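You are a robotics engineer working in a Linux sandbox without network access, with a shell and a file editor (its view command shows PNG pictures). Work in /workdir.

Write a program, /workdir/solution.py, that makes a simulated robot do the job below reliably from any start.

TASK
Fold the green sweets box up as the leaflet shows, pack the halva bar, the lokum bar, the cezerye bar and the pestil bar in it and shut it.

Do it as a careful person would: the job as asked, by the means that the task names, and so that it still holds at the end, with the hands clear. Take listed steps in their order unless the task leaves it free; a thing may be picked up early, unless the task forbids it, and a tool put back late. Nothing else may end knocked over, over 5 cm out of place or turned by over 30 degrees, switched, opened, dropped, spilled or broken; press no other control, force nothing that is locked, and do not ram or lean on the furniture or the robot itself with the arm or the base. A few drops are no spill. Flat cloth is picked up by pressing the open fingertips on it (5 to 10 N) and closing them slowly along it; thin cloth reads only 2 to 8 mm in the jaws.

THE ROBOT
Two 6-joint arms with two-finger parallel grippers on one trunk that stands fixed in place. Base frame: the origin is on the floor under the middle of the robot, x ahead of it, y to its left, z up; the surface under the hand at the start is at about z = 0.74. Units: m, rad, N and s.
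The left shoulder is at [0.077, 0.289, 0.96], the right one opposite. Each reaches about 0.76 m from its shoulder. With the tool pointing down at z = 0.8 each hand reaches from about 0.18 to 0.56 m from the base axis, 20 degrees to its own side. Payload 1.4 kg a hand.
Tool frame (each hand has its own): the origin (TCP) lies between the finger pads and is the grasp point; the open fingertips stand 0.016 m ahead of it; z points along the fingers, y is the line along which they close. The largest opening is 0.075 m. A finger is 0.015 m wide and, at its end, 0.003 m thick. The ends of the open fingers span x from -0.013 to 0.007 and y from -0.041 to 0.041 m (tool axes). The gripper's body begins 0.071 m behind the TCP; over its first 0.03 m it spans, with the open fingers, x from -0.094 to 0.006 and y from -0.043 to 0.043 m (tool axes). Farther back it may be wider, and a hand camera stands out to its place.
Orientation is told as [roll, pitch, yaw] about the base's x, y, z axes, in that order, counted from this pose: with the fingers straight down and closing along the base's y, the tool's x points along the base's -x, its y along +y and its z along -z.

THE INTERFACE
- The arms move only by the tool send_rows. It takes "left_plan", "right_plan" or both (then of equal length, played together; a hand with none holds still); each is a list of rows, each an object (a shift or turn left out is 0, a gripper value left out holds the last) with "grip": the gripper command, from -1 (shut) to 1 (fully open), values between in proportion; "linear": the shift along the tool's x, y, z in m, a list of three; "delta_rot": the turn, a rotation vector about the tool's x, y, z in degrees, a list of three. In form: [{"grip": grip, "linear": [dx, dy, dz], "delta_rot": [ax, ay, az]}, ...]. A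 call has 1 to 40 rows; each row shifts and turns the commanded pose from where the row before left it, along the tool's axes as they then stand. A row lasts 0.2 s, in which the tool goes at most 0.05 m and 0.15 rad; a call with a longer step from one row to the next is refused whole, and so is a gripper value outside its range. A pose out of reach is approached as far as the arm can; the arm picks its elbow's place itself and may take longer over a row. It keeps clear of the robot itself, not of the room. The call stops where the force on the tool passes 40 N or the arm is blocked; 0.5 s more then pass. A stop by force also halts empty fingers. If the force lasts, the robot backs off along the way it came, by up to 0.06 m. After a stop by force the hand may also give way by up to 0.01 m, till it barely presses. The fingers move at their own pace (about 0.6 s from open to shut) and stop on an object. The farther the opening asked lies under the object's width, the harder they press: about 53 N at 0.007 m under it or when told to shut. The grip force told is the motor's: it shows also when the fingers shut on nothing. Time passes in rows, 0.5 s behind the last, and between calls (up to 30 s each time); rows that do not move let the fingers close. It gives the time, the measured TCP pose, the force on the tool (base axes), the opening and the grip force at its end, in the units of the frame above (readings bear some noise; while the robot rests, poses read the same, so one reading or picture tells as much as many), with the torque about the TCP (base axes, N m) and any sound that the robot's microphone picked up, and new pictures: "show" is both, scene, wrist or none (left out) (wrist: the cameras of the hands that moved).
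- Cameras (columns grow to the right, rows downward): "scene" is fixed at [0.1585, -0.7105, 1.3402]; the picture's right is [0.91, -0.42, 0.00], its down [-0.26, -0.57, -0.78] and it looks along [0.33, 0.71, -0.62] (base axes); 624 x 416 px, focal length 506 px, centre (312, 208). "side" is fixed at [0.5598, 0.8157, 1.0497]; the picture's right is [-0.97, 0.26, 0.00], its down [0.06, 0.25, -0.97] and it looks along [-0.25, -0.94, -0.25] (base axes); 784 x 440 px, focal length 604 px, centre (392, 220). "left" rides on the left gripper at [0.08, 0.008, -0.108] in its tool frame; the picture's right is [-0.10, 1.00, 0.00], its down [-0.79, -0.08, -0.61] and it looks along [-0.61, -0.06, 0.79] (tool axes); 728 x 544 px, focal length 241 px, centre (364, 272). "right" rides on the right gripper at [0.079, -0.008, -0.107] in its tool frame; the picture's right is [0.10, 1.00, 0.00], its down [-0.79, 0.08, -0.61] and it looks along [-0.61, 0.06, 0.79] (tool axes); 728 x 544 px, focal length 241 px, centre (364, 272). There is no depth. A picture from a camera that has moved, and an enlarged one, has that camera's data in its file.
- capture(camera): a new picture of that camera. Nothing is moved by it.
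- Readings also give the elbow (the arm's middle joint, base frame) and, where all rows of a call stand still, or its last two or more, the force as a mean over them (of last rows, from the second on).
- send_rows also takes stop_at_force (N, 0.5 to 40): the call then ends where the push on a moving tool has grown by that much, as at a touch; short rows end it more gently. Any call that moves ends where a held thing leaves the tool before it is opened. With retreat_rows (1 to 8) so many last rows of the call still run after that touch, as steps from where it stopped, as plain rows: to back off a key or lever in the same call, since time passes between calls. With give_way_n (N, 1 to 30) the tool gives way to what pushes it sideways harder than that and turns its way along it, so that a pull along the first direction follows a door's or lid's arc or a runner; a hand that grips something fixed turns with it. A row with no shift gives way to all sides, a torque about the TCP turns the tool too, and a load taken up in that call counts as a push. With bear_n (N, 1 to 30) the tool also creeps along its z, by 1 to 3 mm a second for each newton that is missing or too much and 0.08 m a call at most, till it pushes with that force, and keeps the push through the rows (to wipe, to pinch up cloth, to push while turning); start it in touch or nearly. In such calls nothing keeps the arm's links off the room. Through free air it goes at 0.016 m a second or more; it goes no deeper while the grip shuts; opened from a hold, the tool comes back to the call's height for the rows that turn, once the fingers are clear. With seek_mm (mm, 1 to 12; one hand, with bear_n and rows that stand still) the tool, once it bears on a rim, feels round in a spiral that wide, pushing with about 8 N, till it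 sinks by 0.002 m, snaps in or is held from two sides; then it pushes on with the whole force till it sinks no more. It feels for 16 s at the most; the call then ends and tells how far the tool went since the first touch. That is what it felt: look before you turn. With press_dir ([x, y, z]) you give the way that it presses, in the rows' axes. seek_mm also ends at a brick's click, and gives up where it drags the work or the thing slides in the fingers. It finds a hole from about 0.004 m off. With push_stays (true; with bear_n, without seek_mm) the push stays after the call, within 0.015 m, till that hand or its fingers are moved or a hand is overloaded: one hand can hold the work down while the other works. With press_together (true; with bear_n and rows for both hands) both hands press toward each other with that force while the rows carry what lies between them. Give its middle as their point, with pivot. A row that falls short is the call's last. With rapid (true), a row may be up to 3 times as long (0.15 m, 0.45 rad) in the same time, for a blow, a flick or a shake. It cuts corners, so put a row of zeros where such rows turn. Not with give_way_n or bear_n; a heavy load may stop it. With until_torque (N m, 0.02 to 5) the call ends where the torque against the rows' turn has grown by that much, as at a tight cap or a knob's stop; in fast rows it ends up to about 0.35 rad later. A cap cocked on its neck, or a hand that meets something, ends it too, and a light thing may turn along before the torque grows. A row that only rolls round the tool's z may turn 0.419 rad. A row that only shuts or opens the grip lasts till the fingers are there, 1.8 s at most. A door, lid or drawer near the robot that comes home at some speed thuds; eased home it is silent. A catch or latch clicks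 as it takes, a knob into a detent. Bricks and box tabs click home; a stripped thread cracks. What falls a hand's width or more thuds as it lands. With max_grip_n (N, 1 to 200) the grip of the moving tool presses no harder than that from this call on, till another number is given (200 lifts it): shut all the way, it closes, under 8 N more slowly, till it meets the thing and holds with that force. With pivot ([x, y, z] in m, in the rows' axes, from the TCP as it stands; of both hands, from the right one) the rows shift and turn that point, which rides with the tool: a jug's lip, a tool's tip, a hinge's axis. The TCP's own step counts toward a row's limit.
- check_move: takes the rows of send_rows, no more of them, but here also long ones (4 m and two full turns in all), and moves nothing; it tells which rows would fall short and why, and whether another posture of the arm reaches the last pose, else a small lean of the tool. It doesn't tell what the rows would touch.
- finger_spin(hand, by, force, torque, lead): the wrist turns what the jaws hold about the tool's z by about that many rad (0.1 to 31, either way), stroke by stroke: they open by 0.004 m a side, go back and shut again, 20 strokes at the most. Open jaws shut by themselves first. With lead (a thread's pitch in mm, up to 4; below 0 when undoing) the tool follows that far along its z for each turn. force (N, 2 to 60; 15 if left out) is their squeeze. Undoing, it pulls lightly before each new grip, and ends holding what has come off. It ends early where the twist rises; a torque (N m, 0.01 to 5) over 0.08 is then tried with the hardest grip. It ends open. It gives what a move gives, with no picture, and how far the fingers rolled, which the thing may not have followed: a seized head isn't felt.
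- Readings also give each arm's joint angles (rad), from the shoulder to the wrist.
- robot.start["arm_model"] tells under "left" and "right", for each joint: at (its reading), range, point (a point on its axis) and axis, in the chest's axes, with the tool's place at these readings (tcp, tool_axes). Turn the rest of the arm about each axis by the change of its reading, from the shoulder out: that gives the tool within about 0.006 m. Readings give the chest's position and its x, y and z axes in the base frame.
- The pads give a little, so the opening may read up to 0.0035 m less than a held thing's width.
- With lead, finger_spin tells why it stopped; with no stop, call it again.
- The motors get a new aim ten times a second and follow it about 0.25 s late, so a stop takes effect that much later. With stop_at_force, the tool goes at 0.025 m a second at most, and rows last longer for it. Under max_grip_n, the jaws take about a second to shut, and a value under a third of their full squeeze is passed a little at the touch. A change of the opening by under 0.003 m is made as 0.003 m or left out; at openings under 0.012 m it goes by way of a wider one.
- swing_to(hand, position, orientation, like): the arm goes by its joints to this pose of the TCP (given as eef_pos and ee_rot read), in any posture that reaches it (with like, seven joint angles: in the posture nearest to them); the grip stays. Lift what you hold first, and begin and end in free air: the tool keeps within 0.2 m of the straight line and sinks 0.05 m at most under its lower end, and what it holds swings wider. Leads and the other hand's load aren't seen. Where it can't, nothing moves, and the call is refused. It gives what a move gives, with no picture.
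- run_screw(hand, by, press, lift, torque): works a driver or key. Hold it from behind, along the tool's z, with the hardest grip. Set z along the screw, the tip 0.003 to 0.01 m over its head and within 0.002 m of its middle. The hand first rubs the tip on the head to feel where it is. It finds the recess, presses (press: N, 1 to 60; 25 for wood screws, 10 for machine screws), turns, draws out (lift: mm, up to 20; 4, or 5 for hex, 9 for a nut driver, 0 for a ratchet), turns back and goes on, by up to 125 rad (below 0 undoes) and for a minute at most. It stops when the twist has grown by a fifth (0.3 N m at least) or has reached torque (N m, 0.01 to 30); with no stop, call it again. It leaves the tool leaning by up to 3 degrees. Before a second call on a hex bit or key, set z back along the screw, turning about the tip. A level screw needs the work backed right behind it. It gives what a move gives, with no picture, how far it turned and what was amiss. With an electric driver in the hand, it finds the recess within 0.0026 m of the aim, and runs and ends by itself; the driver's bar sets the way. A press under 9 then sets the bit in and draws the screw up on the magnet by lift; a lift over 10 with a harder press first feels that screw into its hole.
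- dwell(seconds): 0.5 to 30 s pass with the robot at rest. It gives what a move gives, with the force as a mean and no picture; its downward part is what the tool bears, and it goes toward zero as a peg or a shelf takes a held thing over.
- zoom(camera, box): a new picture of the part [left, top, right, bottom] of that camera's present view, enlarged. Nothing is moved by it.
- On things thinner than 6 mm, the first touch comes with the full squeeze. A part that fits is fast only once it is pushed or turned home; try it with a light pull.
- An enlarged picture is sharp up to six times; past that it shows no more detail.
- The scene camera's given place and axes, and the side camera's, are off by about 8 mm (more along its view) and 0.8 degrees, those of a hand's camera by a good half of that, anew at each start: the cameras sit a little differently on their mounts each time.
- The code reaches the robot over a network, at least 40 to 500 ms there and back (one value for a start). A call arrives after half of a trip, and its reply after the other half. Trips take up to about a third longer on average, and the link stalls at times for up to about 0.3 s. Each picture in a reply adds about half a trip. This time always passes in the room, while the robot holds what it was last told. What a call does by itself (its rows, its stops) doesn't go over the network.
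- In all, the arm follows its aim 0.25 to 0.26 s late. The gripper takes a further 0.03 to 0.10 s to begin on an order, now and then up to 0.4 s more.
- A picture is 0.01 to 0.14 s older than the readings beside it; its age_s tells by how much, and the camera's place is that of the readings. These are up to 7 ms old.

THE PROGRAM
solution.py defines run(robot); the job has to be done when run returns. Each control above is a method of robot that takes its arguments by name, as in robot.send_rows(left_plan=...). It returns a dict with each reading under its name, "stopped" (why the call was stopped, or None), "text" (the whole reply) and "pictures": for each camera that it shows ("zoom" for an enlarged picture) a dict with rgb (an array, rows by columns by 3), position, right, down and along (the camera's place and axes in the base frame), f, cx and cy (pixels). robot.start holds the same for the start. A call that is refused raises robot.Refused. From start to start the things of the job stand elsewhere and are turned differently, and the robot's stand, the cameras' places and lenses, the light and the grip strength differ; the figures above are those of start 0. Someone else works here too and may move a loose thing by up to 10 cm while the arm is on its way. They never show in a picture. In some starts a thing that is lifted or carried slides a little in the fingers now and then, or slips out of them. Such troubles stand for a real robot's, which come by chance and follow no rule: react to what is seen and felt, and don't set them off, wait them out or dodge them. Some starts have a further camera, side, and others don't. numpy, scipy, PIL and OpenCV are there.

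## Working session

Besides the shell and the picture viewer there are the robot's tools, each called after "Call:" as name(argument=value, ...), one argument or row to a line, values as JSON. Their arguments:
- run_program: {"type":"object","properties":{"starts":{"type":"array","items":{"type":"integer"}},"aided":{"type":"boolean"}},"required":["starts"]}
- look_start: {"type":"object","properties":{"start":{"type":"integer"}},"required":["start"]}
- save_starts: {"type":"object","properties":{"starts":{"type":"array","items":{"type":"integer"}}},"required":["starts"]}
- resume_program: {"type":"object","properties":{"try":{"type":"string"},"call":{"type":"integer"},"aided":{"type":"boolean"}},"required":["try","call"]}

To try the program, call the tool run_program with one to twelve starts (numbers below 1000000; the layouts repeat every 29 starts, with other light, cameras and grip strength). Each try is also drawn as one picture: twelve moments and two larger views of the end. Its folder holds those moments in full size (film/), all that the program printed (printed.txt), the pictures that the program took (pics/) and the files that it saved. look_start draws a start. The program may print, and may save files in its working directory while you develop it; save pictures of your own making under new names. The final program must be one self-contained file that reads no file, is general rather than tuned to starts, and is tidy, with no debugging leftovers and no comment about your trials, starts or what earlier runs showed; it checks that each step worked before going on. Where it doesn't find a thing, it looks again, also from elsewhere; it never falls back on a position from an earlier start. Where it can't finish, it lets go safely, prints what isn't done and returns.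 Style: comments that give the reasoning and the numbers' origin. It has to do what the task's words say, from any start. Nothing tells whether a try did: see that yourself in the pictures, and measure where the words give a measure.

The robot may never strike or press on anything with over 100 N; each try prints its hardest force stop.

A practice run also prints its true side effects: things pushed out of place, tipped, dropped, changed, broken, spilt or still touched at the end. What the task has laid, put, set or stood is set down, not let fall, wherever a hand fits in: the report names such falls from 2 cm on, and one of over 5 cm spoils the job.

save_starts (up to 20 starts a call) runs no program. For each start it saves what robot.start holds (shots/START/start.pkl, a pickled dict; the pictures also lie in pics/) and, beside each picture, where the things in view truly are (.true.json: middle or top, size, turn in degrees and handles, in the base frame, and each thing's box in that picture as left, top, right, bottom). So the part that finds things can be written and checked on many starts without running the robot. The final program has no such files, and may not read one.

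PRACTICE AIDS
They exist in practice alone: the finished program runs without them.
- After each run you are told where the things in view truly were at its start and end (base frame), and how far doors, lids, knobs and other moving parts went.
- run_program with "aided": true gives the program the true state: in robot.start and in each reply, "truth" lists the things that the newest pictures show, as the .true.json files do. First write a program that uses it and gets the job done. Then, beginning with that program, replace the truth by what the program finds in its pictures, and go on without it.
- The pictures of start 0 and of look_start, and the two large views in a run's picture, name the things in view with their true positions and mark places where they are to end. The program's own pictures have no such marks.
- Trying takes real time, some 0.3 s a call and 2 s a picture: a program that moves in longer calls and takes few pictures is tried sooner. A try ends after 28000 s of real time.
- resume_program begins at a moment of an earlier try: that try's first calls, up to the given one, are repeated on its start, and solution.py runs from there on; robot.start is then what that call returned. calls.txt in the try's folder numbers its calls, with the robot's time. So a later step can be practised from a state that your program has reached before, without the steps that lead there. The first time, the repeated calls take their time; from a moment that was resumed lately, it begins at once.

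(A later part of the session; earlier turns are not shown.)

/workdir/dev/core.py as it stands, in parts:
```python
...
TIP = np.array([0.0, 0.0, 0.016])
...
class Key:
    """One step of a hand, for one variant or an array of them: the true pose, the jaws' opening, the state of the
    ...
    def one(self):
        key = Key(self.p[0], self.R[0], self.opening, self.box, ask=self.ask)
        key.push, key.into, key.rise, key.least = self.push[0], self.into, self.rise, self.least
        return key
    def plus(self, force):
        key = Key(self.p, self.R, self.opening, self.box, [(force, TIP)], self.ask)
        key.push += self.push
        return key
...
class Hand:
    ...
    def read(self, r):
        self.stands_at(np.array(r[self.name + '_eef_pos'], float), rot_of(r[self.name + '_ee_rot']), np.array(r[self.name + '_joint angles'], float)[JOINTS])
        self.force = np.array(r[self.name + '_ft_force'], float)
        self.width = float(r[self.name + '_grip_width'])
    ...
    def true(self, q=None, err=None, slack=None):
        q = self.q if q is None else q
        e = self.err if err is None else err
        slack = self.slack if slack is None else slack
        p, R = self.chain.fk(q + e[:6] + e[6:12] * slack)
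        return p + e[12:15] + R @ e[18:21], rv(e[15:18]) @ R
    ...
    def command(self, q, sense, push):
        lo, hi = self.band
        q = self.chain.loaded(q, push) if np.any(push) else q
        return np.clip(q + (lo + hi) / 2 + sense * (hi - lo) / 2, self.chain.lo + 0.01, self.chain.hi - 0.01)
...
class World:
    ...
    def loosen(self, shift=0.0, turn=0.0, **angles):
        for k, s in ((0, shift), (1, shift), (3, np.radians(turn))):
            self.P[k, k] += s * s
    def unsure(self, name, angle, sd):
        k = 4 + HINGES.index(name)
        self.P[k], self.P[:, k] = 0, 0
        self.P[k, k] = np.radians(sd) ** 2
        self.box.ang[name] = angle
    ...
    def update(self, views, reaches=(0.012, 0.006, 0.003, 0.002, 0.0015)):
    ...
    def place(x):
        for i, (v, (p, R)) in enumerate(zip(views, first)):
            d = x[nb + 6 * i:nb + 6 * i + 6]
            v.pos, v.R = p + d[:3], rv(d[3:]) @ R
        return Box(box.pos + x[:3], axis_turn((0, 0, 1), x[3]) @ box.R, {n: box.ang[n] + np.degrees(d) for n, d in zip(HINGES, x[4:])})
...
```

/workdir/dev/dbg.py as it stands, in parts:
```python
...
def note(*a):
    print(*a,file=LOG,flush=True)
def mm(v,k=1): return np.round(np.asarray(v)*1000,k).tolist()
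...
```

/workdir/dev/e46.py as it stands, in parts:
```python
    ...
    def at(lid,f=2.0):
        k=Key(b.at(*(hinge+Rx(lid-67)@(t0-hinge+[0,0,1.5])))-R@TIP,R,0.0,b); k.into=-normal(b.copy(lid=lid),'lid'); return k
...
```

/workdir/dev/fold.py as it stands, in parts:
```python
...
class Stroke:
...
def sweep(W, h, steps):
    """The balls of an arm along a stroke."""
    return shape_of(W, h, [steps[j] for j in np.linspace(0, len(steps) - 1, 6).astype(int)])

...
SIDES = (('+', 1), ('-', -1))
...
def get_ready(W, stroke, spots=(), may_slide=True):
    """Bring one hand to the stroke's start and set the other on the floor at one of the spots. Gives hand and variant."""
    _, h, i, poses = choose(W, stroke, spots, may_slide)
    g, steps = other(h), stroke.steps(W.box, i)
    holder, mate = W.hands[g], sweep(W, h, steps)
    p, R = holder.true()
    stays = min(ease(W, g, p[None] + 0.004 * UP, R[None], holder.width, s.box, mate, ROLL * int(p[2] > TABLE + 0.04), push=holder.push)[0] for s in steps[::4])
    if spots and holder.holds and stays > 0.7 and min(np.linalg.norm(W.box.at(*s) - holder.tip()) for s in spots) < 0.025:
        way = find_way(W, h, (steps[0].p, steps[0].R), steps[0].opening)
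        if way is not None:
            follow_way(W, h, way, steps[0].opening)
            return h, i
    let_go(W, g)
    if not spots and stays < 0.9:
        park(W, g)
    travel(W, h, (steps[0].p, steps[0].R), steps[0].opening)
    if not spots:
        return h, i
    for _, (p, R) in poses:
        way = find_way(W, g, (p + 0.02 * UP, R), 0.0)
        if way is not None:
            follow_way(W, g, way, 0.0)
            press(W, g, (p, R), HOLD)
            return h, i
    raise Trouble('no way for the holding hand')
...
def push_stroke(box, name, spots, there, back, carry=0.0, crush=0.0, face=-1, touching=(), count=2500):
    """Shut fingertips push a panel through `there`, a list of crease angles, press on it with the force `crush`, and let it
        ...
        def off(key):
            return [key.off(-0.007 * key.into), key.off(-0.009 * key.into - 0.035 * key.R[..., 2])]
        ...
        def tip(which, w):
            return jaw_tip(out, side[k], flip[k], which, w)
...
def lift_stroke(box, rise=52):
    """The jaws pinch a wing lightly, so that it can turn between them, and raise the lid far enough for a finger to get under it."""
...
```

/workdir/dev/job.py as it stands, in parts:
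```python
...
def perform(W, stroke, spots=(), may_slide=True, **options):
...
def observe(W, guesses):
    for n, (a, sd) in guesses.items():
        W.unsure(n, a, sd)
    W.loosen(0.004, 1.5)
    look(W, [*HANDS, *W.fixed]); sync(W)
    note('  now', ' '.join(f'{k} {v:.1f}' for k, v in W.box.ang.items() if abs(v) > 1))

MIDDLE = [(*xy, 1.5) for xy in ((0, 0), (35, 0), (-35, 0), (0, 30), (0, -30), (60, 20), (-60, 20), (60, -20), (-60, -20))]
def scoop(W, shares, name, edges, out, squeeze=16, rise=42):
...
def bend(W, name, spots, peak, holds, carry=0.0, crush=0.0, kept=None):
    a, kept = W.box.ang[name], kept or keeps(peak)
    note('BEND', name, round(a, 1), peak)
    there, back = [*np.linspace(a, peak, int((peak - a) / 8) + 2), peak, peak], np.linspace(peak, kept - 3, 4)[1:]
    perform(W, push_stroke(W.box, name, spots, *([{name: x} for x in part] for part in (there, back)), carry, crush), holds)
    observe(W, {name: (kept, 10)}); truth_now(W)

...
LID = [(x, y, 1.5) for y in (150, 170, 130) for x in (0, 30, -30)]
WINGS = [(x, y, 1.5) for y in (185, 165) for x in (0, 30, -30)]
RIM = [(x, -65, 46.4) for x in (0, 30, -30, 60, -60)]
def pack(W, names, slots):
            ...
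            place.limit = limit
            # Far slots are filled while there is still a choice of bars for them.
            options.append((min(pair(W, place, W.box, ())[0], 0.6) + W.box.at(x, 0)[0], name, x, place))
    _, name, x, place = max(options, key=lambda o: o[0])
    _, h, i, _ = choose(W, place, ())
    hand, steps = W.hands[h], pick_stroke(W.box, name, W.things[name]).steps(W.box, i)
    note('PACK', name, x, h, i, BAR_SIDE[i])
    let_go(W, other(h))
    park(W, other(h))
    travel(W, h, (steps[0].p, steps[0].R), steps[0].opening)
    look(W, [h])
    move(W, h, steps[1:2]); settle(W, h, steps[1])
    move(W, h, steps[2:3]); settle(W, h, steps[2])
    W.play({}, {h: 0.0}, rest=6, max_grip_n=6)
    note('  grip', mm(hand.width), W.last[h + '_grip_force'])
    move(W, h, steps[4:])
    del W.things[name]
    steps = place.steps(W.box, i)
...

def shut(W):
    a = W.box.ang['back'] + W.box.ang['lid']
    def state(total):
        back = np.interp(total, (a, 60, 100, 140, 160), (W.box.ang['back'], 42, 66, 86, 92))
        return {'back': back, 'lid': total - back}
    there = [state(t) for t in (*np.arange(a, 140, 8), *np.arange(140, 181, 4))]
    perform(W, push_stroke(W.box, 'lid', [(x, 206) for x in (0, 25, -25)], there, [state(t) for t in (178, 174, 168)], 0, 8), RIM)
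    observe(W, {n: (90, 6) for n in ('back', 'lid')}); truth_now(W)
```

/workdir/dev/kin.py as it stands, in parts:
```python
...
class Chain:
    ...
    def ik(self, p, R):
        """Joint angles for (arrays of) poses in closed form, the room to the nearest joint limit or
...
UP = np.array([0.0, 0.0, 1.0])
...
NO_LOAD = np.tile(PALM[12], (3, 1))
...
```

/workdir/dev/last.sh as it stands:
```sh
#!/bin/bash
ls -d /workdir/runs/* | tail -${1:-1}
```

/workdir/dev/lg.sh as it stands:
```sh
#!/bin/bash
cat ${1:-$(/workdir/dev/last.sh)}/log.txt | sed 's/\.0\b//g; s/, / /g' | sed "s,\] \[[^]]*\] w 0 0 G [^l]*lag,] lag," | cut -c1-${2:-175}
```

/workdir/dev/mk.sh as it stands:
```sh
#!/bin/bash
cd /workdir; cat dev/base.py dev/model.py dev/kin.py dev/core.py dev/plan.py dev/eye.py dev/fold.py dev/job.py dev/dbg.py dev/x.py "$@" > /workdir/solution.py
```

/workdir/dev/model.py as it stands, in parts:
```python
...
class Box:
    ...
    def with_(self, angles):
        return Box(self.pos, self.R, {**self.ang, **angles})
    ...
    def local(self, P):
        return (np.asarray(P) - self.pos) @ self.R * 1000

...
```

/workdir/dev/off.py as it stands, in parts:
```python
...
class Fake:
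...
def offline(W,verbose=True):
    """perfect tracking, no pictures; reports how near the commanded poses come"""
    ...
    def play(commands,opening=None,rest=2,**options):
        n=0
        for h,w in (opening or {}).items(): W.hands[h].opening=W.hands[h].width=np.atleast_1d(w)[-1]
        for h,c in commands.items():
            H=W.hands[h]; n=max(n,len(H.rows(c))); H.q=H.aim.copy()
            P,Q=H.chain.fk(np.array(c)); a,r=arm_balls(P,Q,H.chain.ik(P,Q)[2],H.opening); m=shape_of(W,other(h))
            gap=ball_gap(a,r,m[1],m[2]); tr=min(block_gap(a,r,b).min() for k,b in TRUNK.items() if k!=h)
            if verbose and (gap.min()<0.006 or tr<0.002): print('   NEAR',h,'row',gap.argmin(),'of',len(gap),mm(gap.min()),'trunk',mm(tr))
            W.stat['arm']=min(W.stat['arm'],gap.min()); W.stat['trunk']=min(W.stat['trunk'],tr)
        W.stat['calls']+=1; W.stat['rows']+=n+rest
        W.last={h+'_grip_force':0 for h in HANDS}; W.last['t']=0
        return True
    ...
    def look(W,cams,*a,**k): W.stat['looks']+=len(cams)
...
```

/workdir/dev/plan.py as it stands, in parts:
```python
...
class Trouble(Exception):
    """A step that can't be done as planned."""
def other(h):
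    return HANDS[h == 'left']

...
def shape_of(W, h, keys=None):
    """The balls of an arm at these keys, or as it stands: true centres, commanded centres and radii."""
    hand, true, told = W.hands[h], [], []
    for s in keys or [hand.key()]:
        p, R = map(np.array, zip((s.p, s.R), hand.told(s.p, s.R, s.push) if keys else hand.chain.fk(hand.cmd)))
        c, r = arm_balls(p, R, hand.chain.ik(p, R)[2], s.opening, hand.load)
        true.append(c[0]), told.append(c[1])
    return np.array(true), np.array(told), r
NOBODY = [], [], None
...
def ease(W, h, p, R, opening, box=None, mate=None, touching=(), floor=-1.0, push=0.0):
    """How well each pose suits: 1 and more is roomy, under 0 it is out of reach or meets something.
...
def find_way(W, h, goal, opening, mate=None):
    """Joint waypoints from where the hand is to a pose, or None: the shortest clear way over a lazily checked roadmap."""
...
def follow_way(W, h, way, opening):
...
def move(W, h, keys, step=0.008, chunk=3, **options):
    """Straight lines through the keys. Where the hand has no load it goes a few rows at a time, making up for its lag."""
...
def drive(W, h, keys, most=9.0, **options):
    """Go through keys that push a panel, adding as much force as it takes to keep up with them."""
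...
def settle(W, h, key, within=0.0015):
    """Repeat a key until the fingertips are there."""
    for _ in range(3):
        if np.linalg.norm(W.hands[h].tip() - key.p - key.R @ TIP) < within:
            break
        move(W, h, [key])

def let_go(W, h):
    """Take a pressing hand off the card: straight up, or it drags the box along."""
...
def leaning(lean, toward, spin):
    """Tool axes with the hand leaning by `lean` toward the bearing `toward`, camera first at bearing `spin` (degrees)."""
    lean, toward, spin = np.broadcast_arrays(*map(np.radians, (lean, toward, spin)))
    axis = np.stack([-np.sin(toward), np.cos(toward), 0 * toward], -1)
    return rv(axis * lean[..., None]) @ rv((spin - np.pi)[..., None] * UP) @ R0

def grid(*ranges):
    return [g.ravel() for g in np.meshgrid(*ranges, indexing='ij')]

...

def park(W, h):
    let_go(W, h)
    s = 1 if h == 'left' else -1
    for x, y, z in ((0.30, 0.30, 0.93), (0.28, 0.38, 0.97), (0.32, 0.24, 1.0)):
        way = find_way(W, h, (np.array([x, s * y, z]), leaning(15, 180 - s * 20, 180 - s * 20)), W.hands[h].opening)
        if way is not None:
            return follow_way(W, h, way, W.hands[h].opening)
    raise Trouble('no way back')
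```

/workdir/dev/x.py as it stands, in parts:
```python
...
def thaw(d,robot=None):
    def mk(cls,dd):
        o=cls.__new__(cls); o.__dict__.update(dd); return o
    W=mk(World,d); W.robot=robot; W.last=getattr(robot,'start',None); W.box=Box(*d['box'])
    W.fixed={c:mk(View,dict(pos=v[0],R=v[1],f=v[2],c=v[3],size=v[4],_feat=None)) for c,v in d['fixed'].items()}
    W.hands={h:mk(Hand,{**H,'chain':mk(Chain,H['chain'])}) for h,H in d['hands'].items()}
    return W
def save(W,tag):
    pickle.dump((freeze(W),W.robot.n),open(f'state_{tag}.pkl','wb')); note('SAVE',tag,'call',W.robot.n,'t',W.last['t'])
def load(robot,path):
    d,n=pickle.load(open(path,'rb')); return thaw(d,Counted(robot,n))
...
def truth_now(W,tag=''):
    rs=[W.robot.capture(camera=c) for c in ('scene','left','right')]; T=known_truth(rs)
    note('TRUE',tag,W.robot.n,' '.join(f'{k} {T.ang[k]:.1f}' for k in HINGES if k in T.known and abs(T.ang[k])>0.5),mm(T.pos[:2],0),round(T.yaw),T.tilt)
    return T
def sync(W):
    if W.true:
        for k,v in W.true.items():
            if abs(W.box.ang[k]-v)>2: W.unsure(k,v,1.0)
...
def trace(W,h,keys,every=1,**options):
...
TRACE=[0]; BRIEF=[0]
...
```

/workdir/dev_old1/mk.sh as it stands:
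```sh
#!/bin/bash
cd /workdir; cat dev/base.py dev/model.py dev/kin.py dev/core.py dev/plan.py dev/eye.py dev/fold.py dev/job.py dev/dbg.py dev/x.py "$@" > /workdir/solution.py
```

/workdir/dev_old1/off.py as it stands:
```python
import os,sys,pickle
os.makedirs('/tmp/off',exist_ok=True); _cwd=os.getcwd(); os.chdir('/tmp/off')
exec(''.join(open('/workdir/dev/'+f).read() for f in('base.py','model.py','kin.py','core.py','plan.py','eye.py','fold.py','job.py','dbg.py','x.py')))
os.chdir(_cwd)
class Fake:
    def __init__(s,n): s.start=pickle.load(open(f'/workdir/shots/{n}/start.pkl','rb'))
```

```bash
/workdir/dev/lg.sh
```

```text
 s 0 [21 69] w0 lag [-1 -1 -2] P [-0 -1 -2] bear+ 90 bear- 90 [-4 1] 0
 s 1 [23 71] w0 lag [-2 -1 -1] P [-0 -1 -2] lid 63 bear+ 90 bear- 90 [-4 1] 0
 s 2 [25 74] w0 lag [-1 -1 0] P [-0 -1 -2] lid 60 bear+ 90 [-4 1] 0
1.1398939962911938 35 -90 300
 s 3 [24 75] w0 lag [0 -1 -4] P [0 0 0] bear+ 90 [-4 1] 0
 s 4 [23 75] w0 lag [0 -0 -4] P [0 -0 -1] bear+ 90 [-4 1] 0
 s 5 [22 74] w0 lag [0 0 -2] P [0 -0 -2] bear+ 90 [-4 1] 0
 s 6 [21 71] w0 lag [0 -0 -3] P [0 -0 -2] lid 64 bear+ 90 bear- 90 [-4 1] 0
 s 7 [20 66] w0 lag [-0 0 -1] P [0 -0 -3] lid 71 bear+ 90 bear- 90 [-4 1] 0
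 s 8 [-62 64] w0 lag [-4 -4 -2] P [0 1 0] lid 71 flap 96 bear+ 90 bear- 90 [-4 1] 0
 s 9 [-59 62] w0 lag [-1 -1 -0] P [0 1 0] lid 71 flap 107 bear+ 90 bear- 90 [-4 1] 0
 s 10 [-58 60] w0 lag [-1 2 2] P [0 1 0] lid 74 flap 107 bear+ 90 bear- 90 [-4 1] 0
 s 11 [-57 60] w0 lag [-1 4 2] P [0 1 0] back 87 lid 76 flap 107 bear+ 89 bear- 89 [-4 1] 0
 s 12 [20 66] w0 lag [0 -2 -3] P [0 0 0] back 87 lid 76 flap 106 bear+ 89 bear- 89 [-4 1] 0
 s 13 [20 66] w0 lag [0 -1 -3] P [0 -0 -1] back 87 lid 76 flap 106 bear+ 89 bear- 89 [-4 1] 0
 s 14 [20 66] w0 lag [0 -2 -5] P [0 -1 -1] back 87 lid 76 flap 106 bear+ 89 bear- 89 [-4 1] 0
 s 15 [20 63] w0 lag [1 -2 -2] P [0 -1 -2] back 86 lid 80 flap 107 bear+ 89 bear- 89 [-4 1] 0
 s 16 [19 62] w0 lag [1 -2 -5] P [0 -1 -3] back 87 lid 81 flap 107 bear+ 89 bear- 89 [-4 1] 0
 s 17 [19 62] w0 lag [1 -2 -4] P [0 -2 -4] back 87 lid 81 flap 107 bear+ 89 bear- 89 [-4 1] 0
 s 18 [18 61] w0 lag [1 -1 -3] P [1 -2 -5] back 87 lid 82 flap 107 bear+ 89 bear- 89 [-4 1] 0
 s 19 [18 60] w0 lag [1 -2 -4] P [1 -3 -5] back 87 lid 83 flap 108 bear+ 89 bear- 89 [-4 1] 0
 s 20 [18 59] w0 lag [0 -1 -4] P [1 -3 -6] back 87 lid 83 flap 108 bear+ 89 bear- 89 [-4 1] 0
 s 21 [17 59] w0 lag [1 -1 -3] P [1 -3 -7] back 88 lid 83 flap 108 bear+ 89 bear- 89 [-4 1] 0
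SAVE tucked call 1259 t 1482.8
 s 22 [-58 61] w0 lag [-2 1 2] P [0 0 0] lid 92 flap 101 bear+ 90 bear- 90 [-4 0] 0
 s 23 [-76 67] w0 lag [-1 1 1] P [0 0 0] lid 93 flap 101 bear+ 90 bear- 90 [-4 0] 0
 s 24 [-92 78] w0 lag [3 3 2] P [0 0 0] lid 93 flap 101 bear+ 90 bear- 90 [-4 0] 0
 s 25 [14 56] w0 lag [-1 1 -5] P [0 0 0] lid 86 flap 101 bear+ 90 bear- 90 [-4 0] 0
 s 26 [14 55] w0 lag [-1 2 -4] P [-0 0 -1] lid 86 flap 101 bear+ 90 bear- 90 [-4 0] 0
 s 27 [15 52] w0 lag [-1 0 -1] P [-0 1 -2] lid 91 flap 101 bear+ 90 bear- 90 [-4 0] 0
 s 28 [15 50] w0 lag [-0 0 -2] P [-0 1 -2] lid 93 flap 101 bear+ 90 bear- 90 [-4 0] 0
 s 29 [16 50] w0 lag [-0 -0 -3] P [-0 1 -2] lid 94 flap 101 bear+ 90 bear- 90 [-4 0] 0
 s 30 [15 50] w0 lag [-0 0 -4] P [-0 1 -3] lid 94 flap 101 bear+ 90 bear- 90 [-4 0] 0
 s 31 [16 49] w0 lag [-0 -0 -4] P [-0 1 -4] lid 94 flap 101 bear+ 90 bear- 90 [-4 0] 0
 s 32 [15 49] w0 lag [0 0 -4] P [-1 1 -4] lid 94 flap 101 bear+ 90 bear- 90 [-4 0] 0
 s 33 [15 48] w0 lag [1 0 -3] P [-0 1 -5] lid 94 flap 101 bear+ 90 bear- 90 [-4 0] 0
 s 34 [14 49] w0 lag [1 2 -4] P [-0 -2 -5] lid 94 flap 101 bear+ 90 bear- 90 [-4 0] 0
 s 35 [13 48] w0 lag [1 3 -3] P [-0 -4 -9] lid 93 flap 102 bear+ 92 bear- 92 [-4 0] 0
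 s 36 [13 47] w0 lag [0 2 -2] P [-0 -5 -14] lid 93 flap 102 bear+ 92 bear- 92 [-4 0] 0
 s 37 [13 48] w0 lag [-0 2 -3] P [-0 -2 -6] lid 93 flap 102 bear+ 92 bear- 92 [-4 0] 0
 s 38 [13 49] w0 lag [-0 2 -5] P [0 0 -1] lid 93 flap 102 bear+ 92 bear- 92 [-4 0] 0
 s 39 [14 54] w0 lag [-1 2 -5] P [0 0 0] lid 89 flap 101 bear+ 90 bear- 90 [-4 0] 0
 s 40 [15 60] w0 lag [-0 0 -4] P [0 0 0] lid 82 flap 101 bear+ 90 bear- 90 [-4 0] 0
 s 41 [16 71] w0 lag [-0 -1 -1] P [0 0 0] back 85 lid 74 flap 101 bear+ 89 [-4 0] 0
TRUE  1302 front 89.3 top 87.8 inner 91.3 back 84.7 lid 73.8 flap 100.6 side+ 89.6 bear+ 89.2 wing+ 92.1 side- 89.6 fear- 89.6 bear- 89.2 wing- 90.1 [371 -70] -8 0
```

```bash
cd /workdir/dev; cat > e47.py <<'E'
def run2(robot):
    W=load(robot,'/workdir/runs/073_start20/state_tucked.pkl')
    BRIEF[0]='y'; TRACE[0]=1; h,g='left','right'; H=W.hands[h]; G=W.hands[g]; b=W.box
    p,Q=G.true(); move(W,g,[Key(p+b.R@[0,y,z],Q) for y,z in ((-0.005,0.002),(-0.02,0.008),(-0.035,0.02))])
    R=H.true()[1]; x=b.local(H.tip())[0]; bw=b.R[:,1]; H.aim=H.q
    def k(y,z,f=0,d=0): return Key(b.at(x,y,z)-R@TIP,R,0.0,b).plus(f*bw-d*UP+0.01*UP)
    trace(W,h,[k(15,49,0,10),k(19,49,2,12),k(23,49,2,12),k(27,49,2,12),k(30,49,2,12),k(30,50,0,3),k(29,53,0,1.5),k(24,53,-1,1.5),k(19,53,-1,1.5),k(14,53,-1,1.5),k(10,53,-1,1.5),k(8,51,-1.5,3),k(8,49,-3,6),k(8,49,-4,12),k(10,50,0,1),k(10,56),k(10,64),k(10,80)])
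    truth_now(W)
E
./mk.sh dev/e47.py
```

```text
(no output)
```

Call:
resume_program(
  try="073_start20",
  call=1259,
  aided=true,
)

```text
start 20: the program ran to its end; ended at 1508 s after 43 calls; force stops 0; side effects: gb box lid is still touched; picture: runs/074_start20/film.png
truly, at the start (base frame, m): green sweets box middle [0.354, -0.071, 0.741], turned 0.0 degrees; halva bar middle [0.273, 0.258, 0.749], turned -1.0 degrees; green sweets box inside top [0.354, -0.069, 0.743], turned 0.0 degrees; lokum bar middle [0.446, 0.293, 0.749], turned 77.0 degrees; cezerye bar middle [0.25, -0.302, 0.749], turned -4.0 degrees; pestil bar middle [0.401, -0.289, 0.749], turned -174.0 degrees; green sweets box inner wall middle [0.354, -0.212, 0.741], turned to 0.0 degrees (shut 90.0, open 0.0); green sweets box wall top middle [0.354, -0.186, 0.741], turned to -0.0 degrees (shut 90.0, open 0.0); green sweets box front wall middle [0.354, -0.16, 0.741], turned to -0.0 degrees (shut 90.0, open 0.0); green sweets box left front ear middle [0.235, -0.163, 0.741], turned to -0.0 degrees (shut 90.0, open 0.0); green sweets box left lid wing middle [0.245, 0.105, 0.741], turned to 0.0 degrees (shut 90.0, open 0.0); green sweets box left back ear middle [0.235, 0.018, 0.741], turned to 0.0 degrees (shut 90.0, open 0.0); green sweets box lid middle [0.354, 0.102, 0.741], turned to -0.0 degrees (shut 90.0, open 0.0); green sweets box back wall middle [0.354, 0.018, 0.741], turned to -0.0 degrees (shut 90.0, open 0.0); green sweets box right front ear middle [0.473, -0.163, 0.741], turned to -0.0 degrees (shut 90.0, open 0.0); green sweets box left side middle [0.235, -0.071, 0.741], turned to 0.0 degrees (shut 90.0, open 0.0)
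truly, at the end (base frame, m): green sweets box middle [0.372, -0.064, 0.741], turned -8.0 degrees; halva bar middle [0.312, -0.056, 0.752], turned -97.0 degrees; lokum bar middle [0.436, -0.058, 0.752], turned 85.0 degrees; cezerye bar middle [0.354, -0.06, 0.752], turned 81.0 degrees; pestil bar middle [0.397, -0.062, 0.752], turned -100.0 degrees; green sweets box lid middle [0.375, -0.048, 0.814], turned to 69.8 degrees (shut 90.0, open 0.0); green sweets box lid flap middle [0.366, -0.108, 0.823], turned to 99.6 degrees (shut 90.0, open 0.0); green sweets box wall top middle [0.363, -0.127, 0.787], turned to 87.8 degrees (shut 90.0, open 0.0); green sweets box front wall middle [0.363, -0.13, 0.764], turned to 89.3 degrees (shut 90.0, open 0.0); green sweets box inner wall middle [0.364, -0.123, 0.765], turned to 91.3 degrees (shut 90.0, open 0.0); green sweets box back wall middle [0.382, 0.004, 0.764], turned to 83.8 degrees (shut 90.0, open 0.0); green sweets box right lid wing middle [0.464, -0.071, 0.8], turned to 92.1 degrees (shut 90.0, open 0.0); green sweets box left lid wing middle [0.282, -0.045, 0.8], turned to 90.1 degrees (shut 90.0, open 0.0); green sweets box right back ear middle [0.452, -0.011, 0.764], turned to 89.1 degrees (shut 90.0, open 0.0); green sweets box left back ear middle [0.311, 0.009, 0.764], turned to 89.1 degrees (shut 90.0, open 0.0); green sweets box right side middle [0.468, -0.078, 0.764], turned to 89.6 degrees (shut 90.0, open 0.0)
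truly, parts that move: green sweets box inner wall turns from 90 (shut) to 0 (open) degrees: 0 at the start, 0 to 91.3 on the way, 91.3 at the end; green sweets box wall top turns from 90 (shut) to 0 (open) degrees: -0 at the start, -0 to 87.8 on the way, 87.8 at the end; green sweets box front wall turns from 90 (shut) to 0 (open) degrees: -0 at the start, -0 to 90.6 on the way, 89.3 at the end; green sweets box left front ear turns from 90 (shut) to 0 (open) degrees: -0 at the start, -0 to 90.4 on the way, 89.6 at the end; green sweets box left lid wing turns from 90 (shut) to 0 (open) degrees: 0 at the start, 0 to 90.1 on the way, 90.1 at the end; green sweets box left back ear turns from 90 (shut) to 0 (open) degrees: 0 at the start, 0 to 90.1 on the way, 89.1 at the end; green sweets box lid turns from 90 (shut) to 0 (open) degrees: -0 at the start, -0 to 94 on the way, 69.8 at the end; green sweets box back wall turns from 90 (shut) to 0 (open) degrees: -0 at the start, -0 to 90.6 on the way, 83.8 at the end
```

```bash
/workdir/dev/lg.sh
```

```text
 s 0 [15 48] w0 lag [-1 -0 1] P [0 0 -10] lid 93 flap 101 bear- 90 [-4 0] 0
 s 1 [17 48] w0 lag [-2 1 1] P [0 2 -12] lid 93 flap 100 bear- 90 [-4 0] 0
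 s 2 [17 48] w0 lag [-2 5 1] P [0 2 -12] lid 93 flap 100 bear- 90 [-4 0] 0
 s 3 [18 47] w0 lag [-1 9 1] P [0 2 -12] lid 94 flap 100 bear- 90 [-4 0] 0
 s 4 [19 47] w0 lag [-1 11 2] P [0 2 -12] lid 94 flap 100 bear- 90 [-4 0] 0
 s 5 [23 50] w0 lag [-1 6 -0] P [0 0 -3] lid 94 flap 99 bear- 90 [-4 6] 0
 s 6 [25 57] w0 lag [-1 4 -5] P [0 0 -1] back 87 lid 87 flap 99 [-4 6] 0
 s 7 [23 56] w0 lag [1 2 -4] P [-0 -1 -1] back 87 lid 86 flap 99 [-4 6] 0
 s 8 [19 56] w0 lag [1 1 -3] P [-0 -1 -1] lid 85 flap 99 bear- 90 [-4 6] 0
 s 9 [14 57] w0 lag [1 1 -4] P [-0 -1 -1] lid 84 flap 99 [-4 6] 0
 s 10 [9 57] w0 lag [1 1 -4] P [-0 -1 -1] lid 85 flap 99 [-4 6] 0
 s 11 [7 50] w0 lag [0 2 0] P [-0 -1 -3] lid 91 flap 99 bear- 90 [-4 6] 0
 s 12 [6 48] w0 lag [1 3 1] P [-0 -3 -6] lid 93 flap 100 bear- 90 [-4 6] 0
 s 13 [6 46] w0 lag [1 2 3] P [-0 -4 -12] lid 93 flap 100 bear- 90 [-4 6] 0
 s 14 [7 52] w0 lag [-1 2 -3] P [0 0 -1] lid 90 flap 100 bear- 90 [-4 6] 0
 s 15 [8 62] w0 lag [0 1 -6] P [0 0 0] lid 83 flap 100 [-4 6] 0
 s 16 [10 67] w0 lag [0 1 -4] P [0 0 0] back 86 lid 80 flap 100 [-4 6] 0
 s 17 [10 83] w0 lag [2 -1 -3] P [0 0 0] back 84 lid 70 flap 100 [-4 6] 0
TRUE  1302 front 89.3 top 87.8 inner 91.3 back 83.8 lid 69.8 flap 99.6 side+ 89.6 bear+ 89.1 wing+ 92.1 side- 89.6 fear- 89.6 bear- 89.1 wing- 90.1 [372 -64] -8 0
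```

```bash
cd /workdir/dev; python3 - <<'E'
s=open('job.py').read()
a=s.index('def shut(')
s=s[:a]+'''def shut(W):
    a = W.box.ang['back'] + W.box.ang['lid']
    def state(total):
        back = min(total - np.interp(total, (a, 60), (W.box.ang['lid'], 10)), 90.5)
        return {'back': back, 'lid': total - back, 'flap': W.box.ang['flap'] if total < 150 else 103}
    totals = [*np.linspace(a, 140, int((140 - a) / 8) + 2), 146, 152, 156, 159, 162, 165, 168, 171, 174, 177, 180, 182]
    stroke = push_stroke(W.box, 'lid', [(x, 200) for x in (0, 25, -25)], [state(t) for t in totals], [state(180)])
    h, i = get_ready(W, stroke, RIM)
    g = other(h)
    W.loosen(0.002, 1)
    look(W, [h]); sync(W)
    steps = stroke.steps(W.box, i)
    at = dict(zip(totals, steps[2:]))
    move(W, h, steps[:2]); settle(W, h, steps[1])
    drive(W, h, [at[t] for t in totals if t <= 146])
    W.box = at[146].box
    let_go(W, g)
    x, lean, toward, spin = grid((0, 30, -30), (30, 40, 50), np.arange(-130, -49, 20), np.arange(0, 360, 15))
    R = W.box.R @ leaning(lean, toward, spin)
    def finger(total, k, off=0.0):
        b = W.box.with_(state(total))
        return Key(np.array([b.at(n, 254, -1.5 - off, 'flap') for n in x[k]]) - R[k] @ TIP, R[k], 0.0, b)
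    k = np.arange(len(x))
    score = np.min([ease(W, g, s.p, s.R, 0.0, s.box, touching=('flap',)) for s in (finger(156, k, 26), finger(156, k, 2), finger(165, k, 2))], 0)
    k = np.argmax(score - 0.002 * np.abs(toward + 90) - 0.002 * np.abs(x))[None]
    note('TUCK', score[k], x[k], lean[k], toward[k], spin[k])
    first = finger(156, k, 32).one()
    follow_way(W, g, find_way(W, g, (first.p, first.R), 0.0), 0.0)
    TRACE[0] = 1 if W.robot else 0
    go = trace if W.robot else move
    drive(W, h, [at[152], at[156]])
    inward = W.box.R[:, 1]
    go(W, g, [finger(156, k, off).one().plus(f * inward) for off, f in ((20, 0), (12, 0.5), (6, 1), (2, 1.5))])
    for t in (159, 162, 165):
        drive(W, h, [at[t]])
        go(W, g, [finger(t, k, 2).one().plus(1.5 * inward)])
    drive(W, h, [at[168]]); save(W, 'tucked')
    last = finger(165, k, 2).one()
    go(W, g, [last.off(0.002 * UP - 0.008 * inward), last.off(0.01 * UP - 0.025 * inward), last.off(0.025 * UP - 0.05 * inward)])
    drive(W, h, [at[t] for t in totals if t > 168]); save(W, 'down')
    go(W, h, [at[182].plus(-f * UP - 0.3 * f * inward) for f in (4, 8, 12, 6, 1)])
    go(W, h, [at[180].off(z * UP) for z in (0.005, 0.012, 0.025, 0.05)])
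    TRACE[0] = 0
    truth_now(W)
'''
open('job.py','w').write(s)
E
cat > e48.py <<'E'
def run2(robot):
    W=load(robot,'/workdir/runs/063_start20/state_pressed.pkl') if not isinstance(robot,World) else robot
    BRIEF[0]='y'
    if W is not robot: W.unsure('top',90,1); W.unsure('inner',89,1); H=W.hands['left']; H.band=np.array([[-6, -25, -26, -14, -10, -11], [6, 25, 10, 17, 10, 11]]) / 1000; H.cmd=H.command(H.q,H.sense,0)
    scoop(W,{'flap':1},'flap',[(x,271) for x in (0,30,-30,55,-55)],90)
    bend(W,'flap',[(x,262) for x in (0,30,-30,55,-55)],140,LID,4); save(W,'flap')
    for t,s in SIDES:
        scoop(W,{'wing'+t:1},'wing'+t,[(s*129.1,y) for y in (185,170,200)],90-90*s)
        bend(W,'wing'+t,[(s*120,y) for y in (185,170,200)],160,WINGS,4); save(W,'wing'+t)
    perform(W,lift_stroke(W.box),MIDDLE,max_grip_n=6); observe(W,{'back':(14,5),'lid':(0,1)}); truth_now(W); save(W,'lifted')
    names,slots=['lokum','pestil','halva','cezerye'],[60,20,-20,-60]
    while names: pack(W,names,slots)
    save(W,'packed')
    shut(W)
E
cat > /tmp/t.py <<'E'
exec(open('/workdir/dev/off.py').read())
exec(open('/workdir/dev/e48.py').read())
W=offline(thaw(pickle.load(open('/workdir/runs/063_start20/state_pressed.pkl','rb'))[0]))
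W.box.ang.update(top=90,inner=89)
t=time.time(); run2(W); print(W.stat,time.time()-t)
E
python3 /tmp/t.py | grep -v "grip\|now"; ./mk.sh dev/e48.py
```

```text
SCOOP flap
READY left 11 1.15
BAIL 0.0
SCOOP flap
READY left 11 1.15
BAIL 0.0
SCOOP flap
READY left 11 1.15
BAIL 0.0
SCOOP flap
READY left 11 1.15
BAIL 0.0
SCOOP flap
READY left 11 1.15
BAIL 0.0
Traceback (most recent call last):
  File "/tmp/t.py", line 5, in <module>
    t=time.time(); run2(W); print(W.stat,time.time()-t)
                   ~~~~^^^
  File "<string>", line 5, in run2
  File "<string>", line 1378, in scoop
Trouble: would not lift
```

```bash
cd /workdir/dev; python3 - <<'E'
s=open('off.py').read()
s=s.replace("        for h,c in commands.items():\n","        for h in opening or {}:\n            if options.get('max_grip_n')==16 and W.hands[h].width==0: W.hands[h].width=0.06\n        for h,c in commands.items():\n")
open('off.py','w').write(s)
E
python3 /tmp/t.py 2>&1| grep -v "grip\|now"
```

```text
SCOOP flap
READY left 11 1.15
BEND flap 13.7 140
READY left 610 0.86
SCOOP wing+
READY left 12 0.64
BEND wing+ 13.6 160
SLIDE 0.27 [ 0.003 -0.003 44.189]
READY right 81 1.18
READY left 319 0.84
SCOOP wing-
SLIDE -9 [  0.016  -0.    -19.536]
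READY right 81 1.18
READY left 8 0.98
BEND wing- 13.6 160
SLIDE -0.12 [  0.009  -0.007 -16.401]
READY right 63 1.21
READY left 752 0.83
READY left 190 0.98
READY right 99 1.04
PACK pestil 60 right 99 0
READY left 69 0.97
PACK lokum 20 left 69 -18
READY left 106 0.8
PACK halva -60 left 106 0
Traceback (most recent call last):
  File "/tmp/t.py", line 5, in <module>
    t=time.time(); run2(W); print(W.stat,time.time()-t)
                   ~~~~^^^
  File "<string>", line 12, in run2
  File "<string>", line 1437, in pack
  File "<string>", line 787, in travel
Trouble: no clear way
```

```bash
cd /workdir/dev; cat > /tmp/t.py <<'E'
exec(open('/workdir/dev/off.py').read())
exec(open('/workdir/dev/e48.py').read())
W=offline(thaw(pickle.load(open('/workdir/runs/063_start20/state_pressed.pkl','rb'))[0]),False)
W.box.ang.update(top=90,inner=89)
_fw=find_way
def find_way(W,h,goal,opening,mate=None):
    r=_fw(W,h,goal,opening,mate)
    if r is None:
        H=W.hands[h]; print('NOWAY',h,H.load is NO_LOAD,[ease(W,h,p[None],R[None],opening) for p,R in (H.true(H.aim),goal)],H.chain.ik(*goal)[0].round(2),H.aim.round(2),mm(goal[0]),mm(W.box.pos),W.box.yaw)
    return r
t=time.time(); run2(W); print(W.stat,time.time()-t)
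E
python3 /tmp/t.py 2>&1| grep -v "grip\|now" | head
```

```text
NOWAY left True [array([1.20640273]), array([-0.71587219])] [ 0.9   0.18  2.5   0.17  1.75 -0.55] [-0.02 -0.17  2.18  0.9   1.44 -0.3 ] [264.0, 127.3, 793.1] [385.6, -84.6, 743.4] -9.82889656241194
NOWAY left False [array([1.21]), array([-0.6725667])] [ 1.03  1.03  0.79  1.32  1.57 -0.71] [0.14 0.16 2.22 0.78 1.53 0.17] [325.0, -83.2, 853.4] [385.6, -84.6, 743.4] -9.82889656241194
NOWAY left False [array([1.21]), array([-0.6725667])] [ 1.03  1.03  0.79  1.32  1.57 -0.71] [0.14 0.16 2.22 0.78 1.53 0.17] [325.0, -83.2, 853.4] [385.6, -84.6, 743.4] -9.82889656241194
Traceback (most recent call last):
  File "/tmp/t.py", line 11, in <module>
    t=time.time(); run2(W); print(W.stat,time.time()-t)
                   ~~~~^^^
  File "<string>", line 12, in run2
  File "<string>", line 1437, in pack
  File "<string>", line 787, in travel
```

```bash
cd /workdir/dev; python3 - <<'E'
s=open('plan.py').read()
a=s.index('def park(')
s=s[:a]+'''def park(W, h, mate=NOBODY):
    """Take a hand out of the way, on its own side and clear of where the other will be (`mate`)."""
    let_go(W, h)
    s, opening = 1 if h == 'left' else -1, W.hands[h].opening
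    for x, y, z in ((0.30, 0.30, 0.93), (0.30, 0.40, 0.95), (0.26, 0.48, 0.97), (0.32, 0.24, 1.0)):
        p, R = np.array([x, s * y, z]), leaning(15, 180 + s * (y - 0.36) * 300, 180 + s * (y - 0.36) * 300)
        way = find_way(W, h, (p, R), opening) if ease(W, h, p[None], R[None], opening, mate=mate)[0] > 1 else None
        if way is not None:
            return follow_way(W, h, way, opening)
    raise Trouble('no way back')
'''
s=s.replace("        park(W, other(h))\n","        park(W, other(h), shape_of(W, h, [Key(*goal, opening)]))\n")
open('plan.py','w').write(s)
s=open('job.py').read()
s=s.replace("    park(W, other(h))\n    travel","    park(W, other(h), sweep(W, h, place.steps(W.box, i)))\n    travel")
open('job.py','w').write(s)
s=open('fold.py').read()
s=s.replace("        park(W, g)\n","        park(W, g, mate)\n")
open('fold.py','w').write(s)
E
sed -i 's/,False)/)/' /tmp/t.py; python3 /tmp/t.py 2>&1| grep -v "grip\|now" | tail -12
```

```text
PACK halva -60 left 106 0
READY right 115 0.48
PACK cezerye -20 right 115 6
Traceback (most recent call last):
  File "/tmp/t.py", line 11, in <module>
    t=time.time(); run2(W); print(W.stat,time.time()-t)
                   ~~~~^^^
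  File "<string>", line 14, in run2
  File "<string>", line 1458, in shut
  File "<string>", line 1157, in get_ready
  File "<string>", line 1151, in choose
Trouble: out of reach
```

```bash
cd /workdir && ls dev | head -100 && wc -l dev/{base,model,kin,core,plan,eye,fold,job,dbg,x,off}.py && cat dev/mk.sh && cat dev/e48.py && cat /tmp/t.py
```

```text
base.py
cal20.pkl
core.py
dbg.py
e1.py
e10.py
e11.py
e12.py
e13.py
e14.py
e15.py
e16.py
e17.py
e18.py
e19.py
e2.py
e20.py
e21.py
e22.py
e23.py
e24.py
e25.py
e26.py
e27.py
e28.py
e29.py
e3.py
e30.py
e31.py
e32.py
e33.py
e34.py
e35.py
e36.py
e37.py
e38.py
e39.py
e4.py
e40.py
e41.py
e42.py
e43.py
e44.py
e45.py
e46.py
e47.py
e48.py
e5.py
e6.py
e7.py
e8.py
e9.py
eye.py
fold.py
job.py
kin.py
last.sh
lg.sh
mk.sh
model.py
mont.py
off.py
oldfit.py
outl.py
plan.py
probe.pkl
probe2.pkl
rect.py
t1.py
t10.py
t11.py
t12.py
t2.py
t3.py
t4.py
t5.py
t6.py
t7.py
t8.py
t9.py
x.py
   12 dev/base.py
  205 dev/model.py
  115 dev/kin.py
  305 dev/core.py
  236 dev/plan.py
   41 dev/eye.py
  426 dev/fold.py
  154 dev/job.py
   27 dev/dbg.py
   91 dev/x.py
   52 dev/off.py
 1664 total
#!/bin/bash
cd /workdir; cat dev/base.py dev/model.py dev/kin.py dev/core.py dev/plan.py dev/eye.py dev/fold.py dev/job.py dev/dbg.py dev/x.py "$@" > /workdir/solution.py
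def run2(robot):
    W=load(robot,'/workdir/runs/063_start20/state_pressed.pkl') if not isinstance(robot,World) else robot
    BRIEF[0]='y'
    if W is not robot: W.unsure('top',90,1); W.unsure('inner',89,1); H=W.hands['left']; H.band=np.array([[-6, -25, -26, -14, -10, -11], [6, 25, 10, 17, 10, 11]]) / 1000; H.cmd=H.command(H.q,H.sense,0)
    scoop(W,{'flap':1},'flap',[(x,271) for x in (0,30,-30,55,-55)],90)
    bend(W,'flap',[(x,262) for x in (0,30,-30,55,-55)],140,LID,4); save(W,'flap')
    for t,s in SIDES:
        scoop(W,{'wing'+t:1},'wing'+t,[(s*129.1,y) for y in (185,170,200)],90-90*s)
        bend(W,'wing'+t,[(s*120,y) for y in (185,170,200)],160,WINGS,4); save(W,'wing'+t)
    perform(W,lift_stroke(W.box),MIDDLE,max_grip_n=6); observe(W,{'back':(14,5),'lid':(0,1)}); truth_now(W); save(W,'lifted')
    names,slots=['lokum','pestil','halva','cezerye'],[60,20,-20,-60]
    while names: pack(W,names,slots)
    save(W,'packed')
    shut(W)
exec(open('/workdir/dev/off.py').read())
exec(open('/workdir/dev/e48.py').read())
W=offline(thaw(pickle.load(open('/workdir/runs/063_start20/state_pressed.pkl','rb'))[0]))
W.box.ang.update(top=90,inner=89)
_fw=find_way
def find_way(W,h,goal,opening,mate=None):
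    r=_fw(W,h,goal,opening,mate)
    if r is None:
        H=W.hands[h]; print('NOWAY',h,H.load is NO_LOAD,[ease(W,h,p[None],R[None],opening) for p,R in (H.true(H.aim),goal)],H.chain.ik(*goal)[0].round(2),H.aim.round(2),mm(goal[0]),mm(W.box.pos),W.box.yaw)
    return r
t=time.time(); run2(W); print(W.stat,time.time()-t)
```

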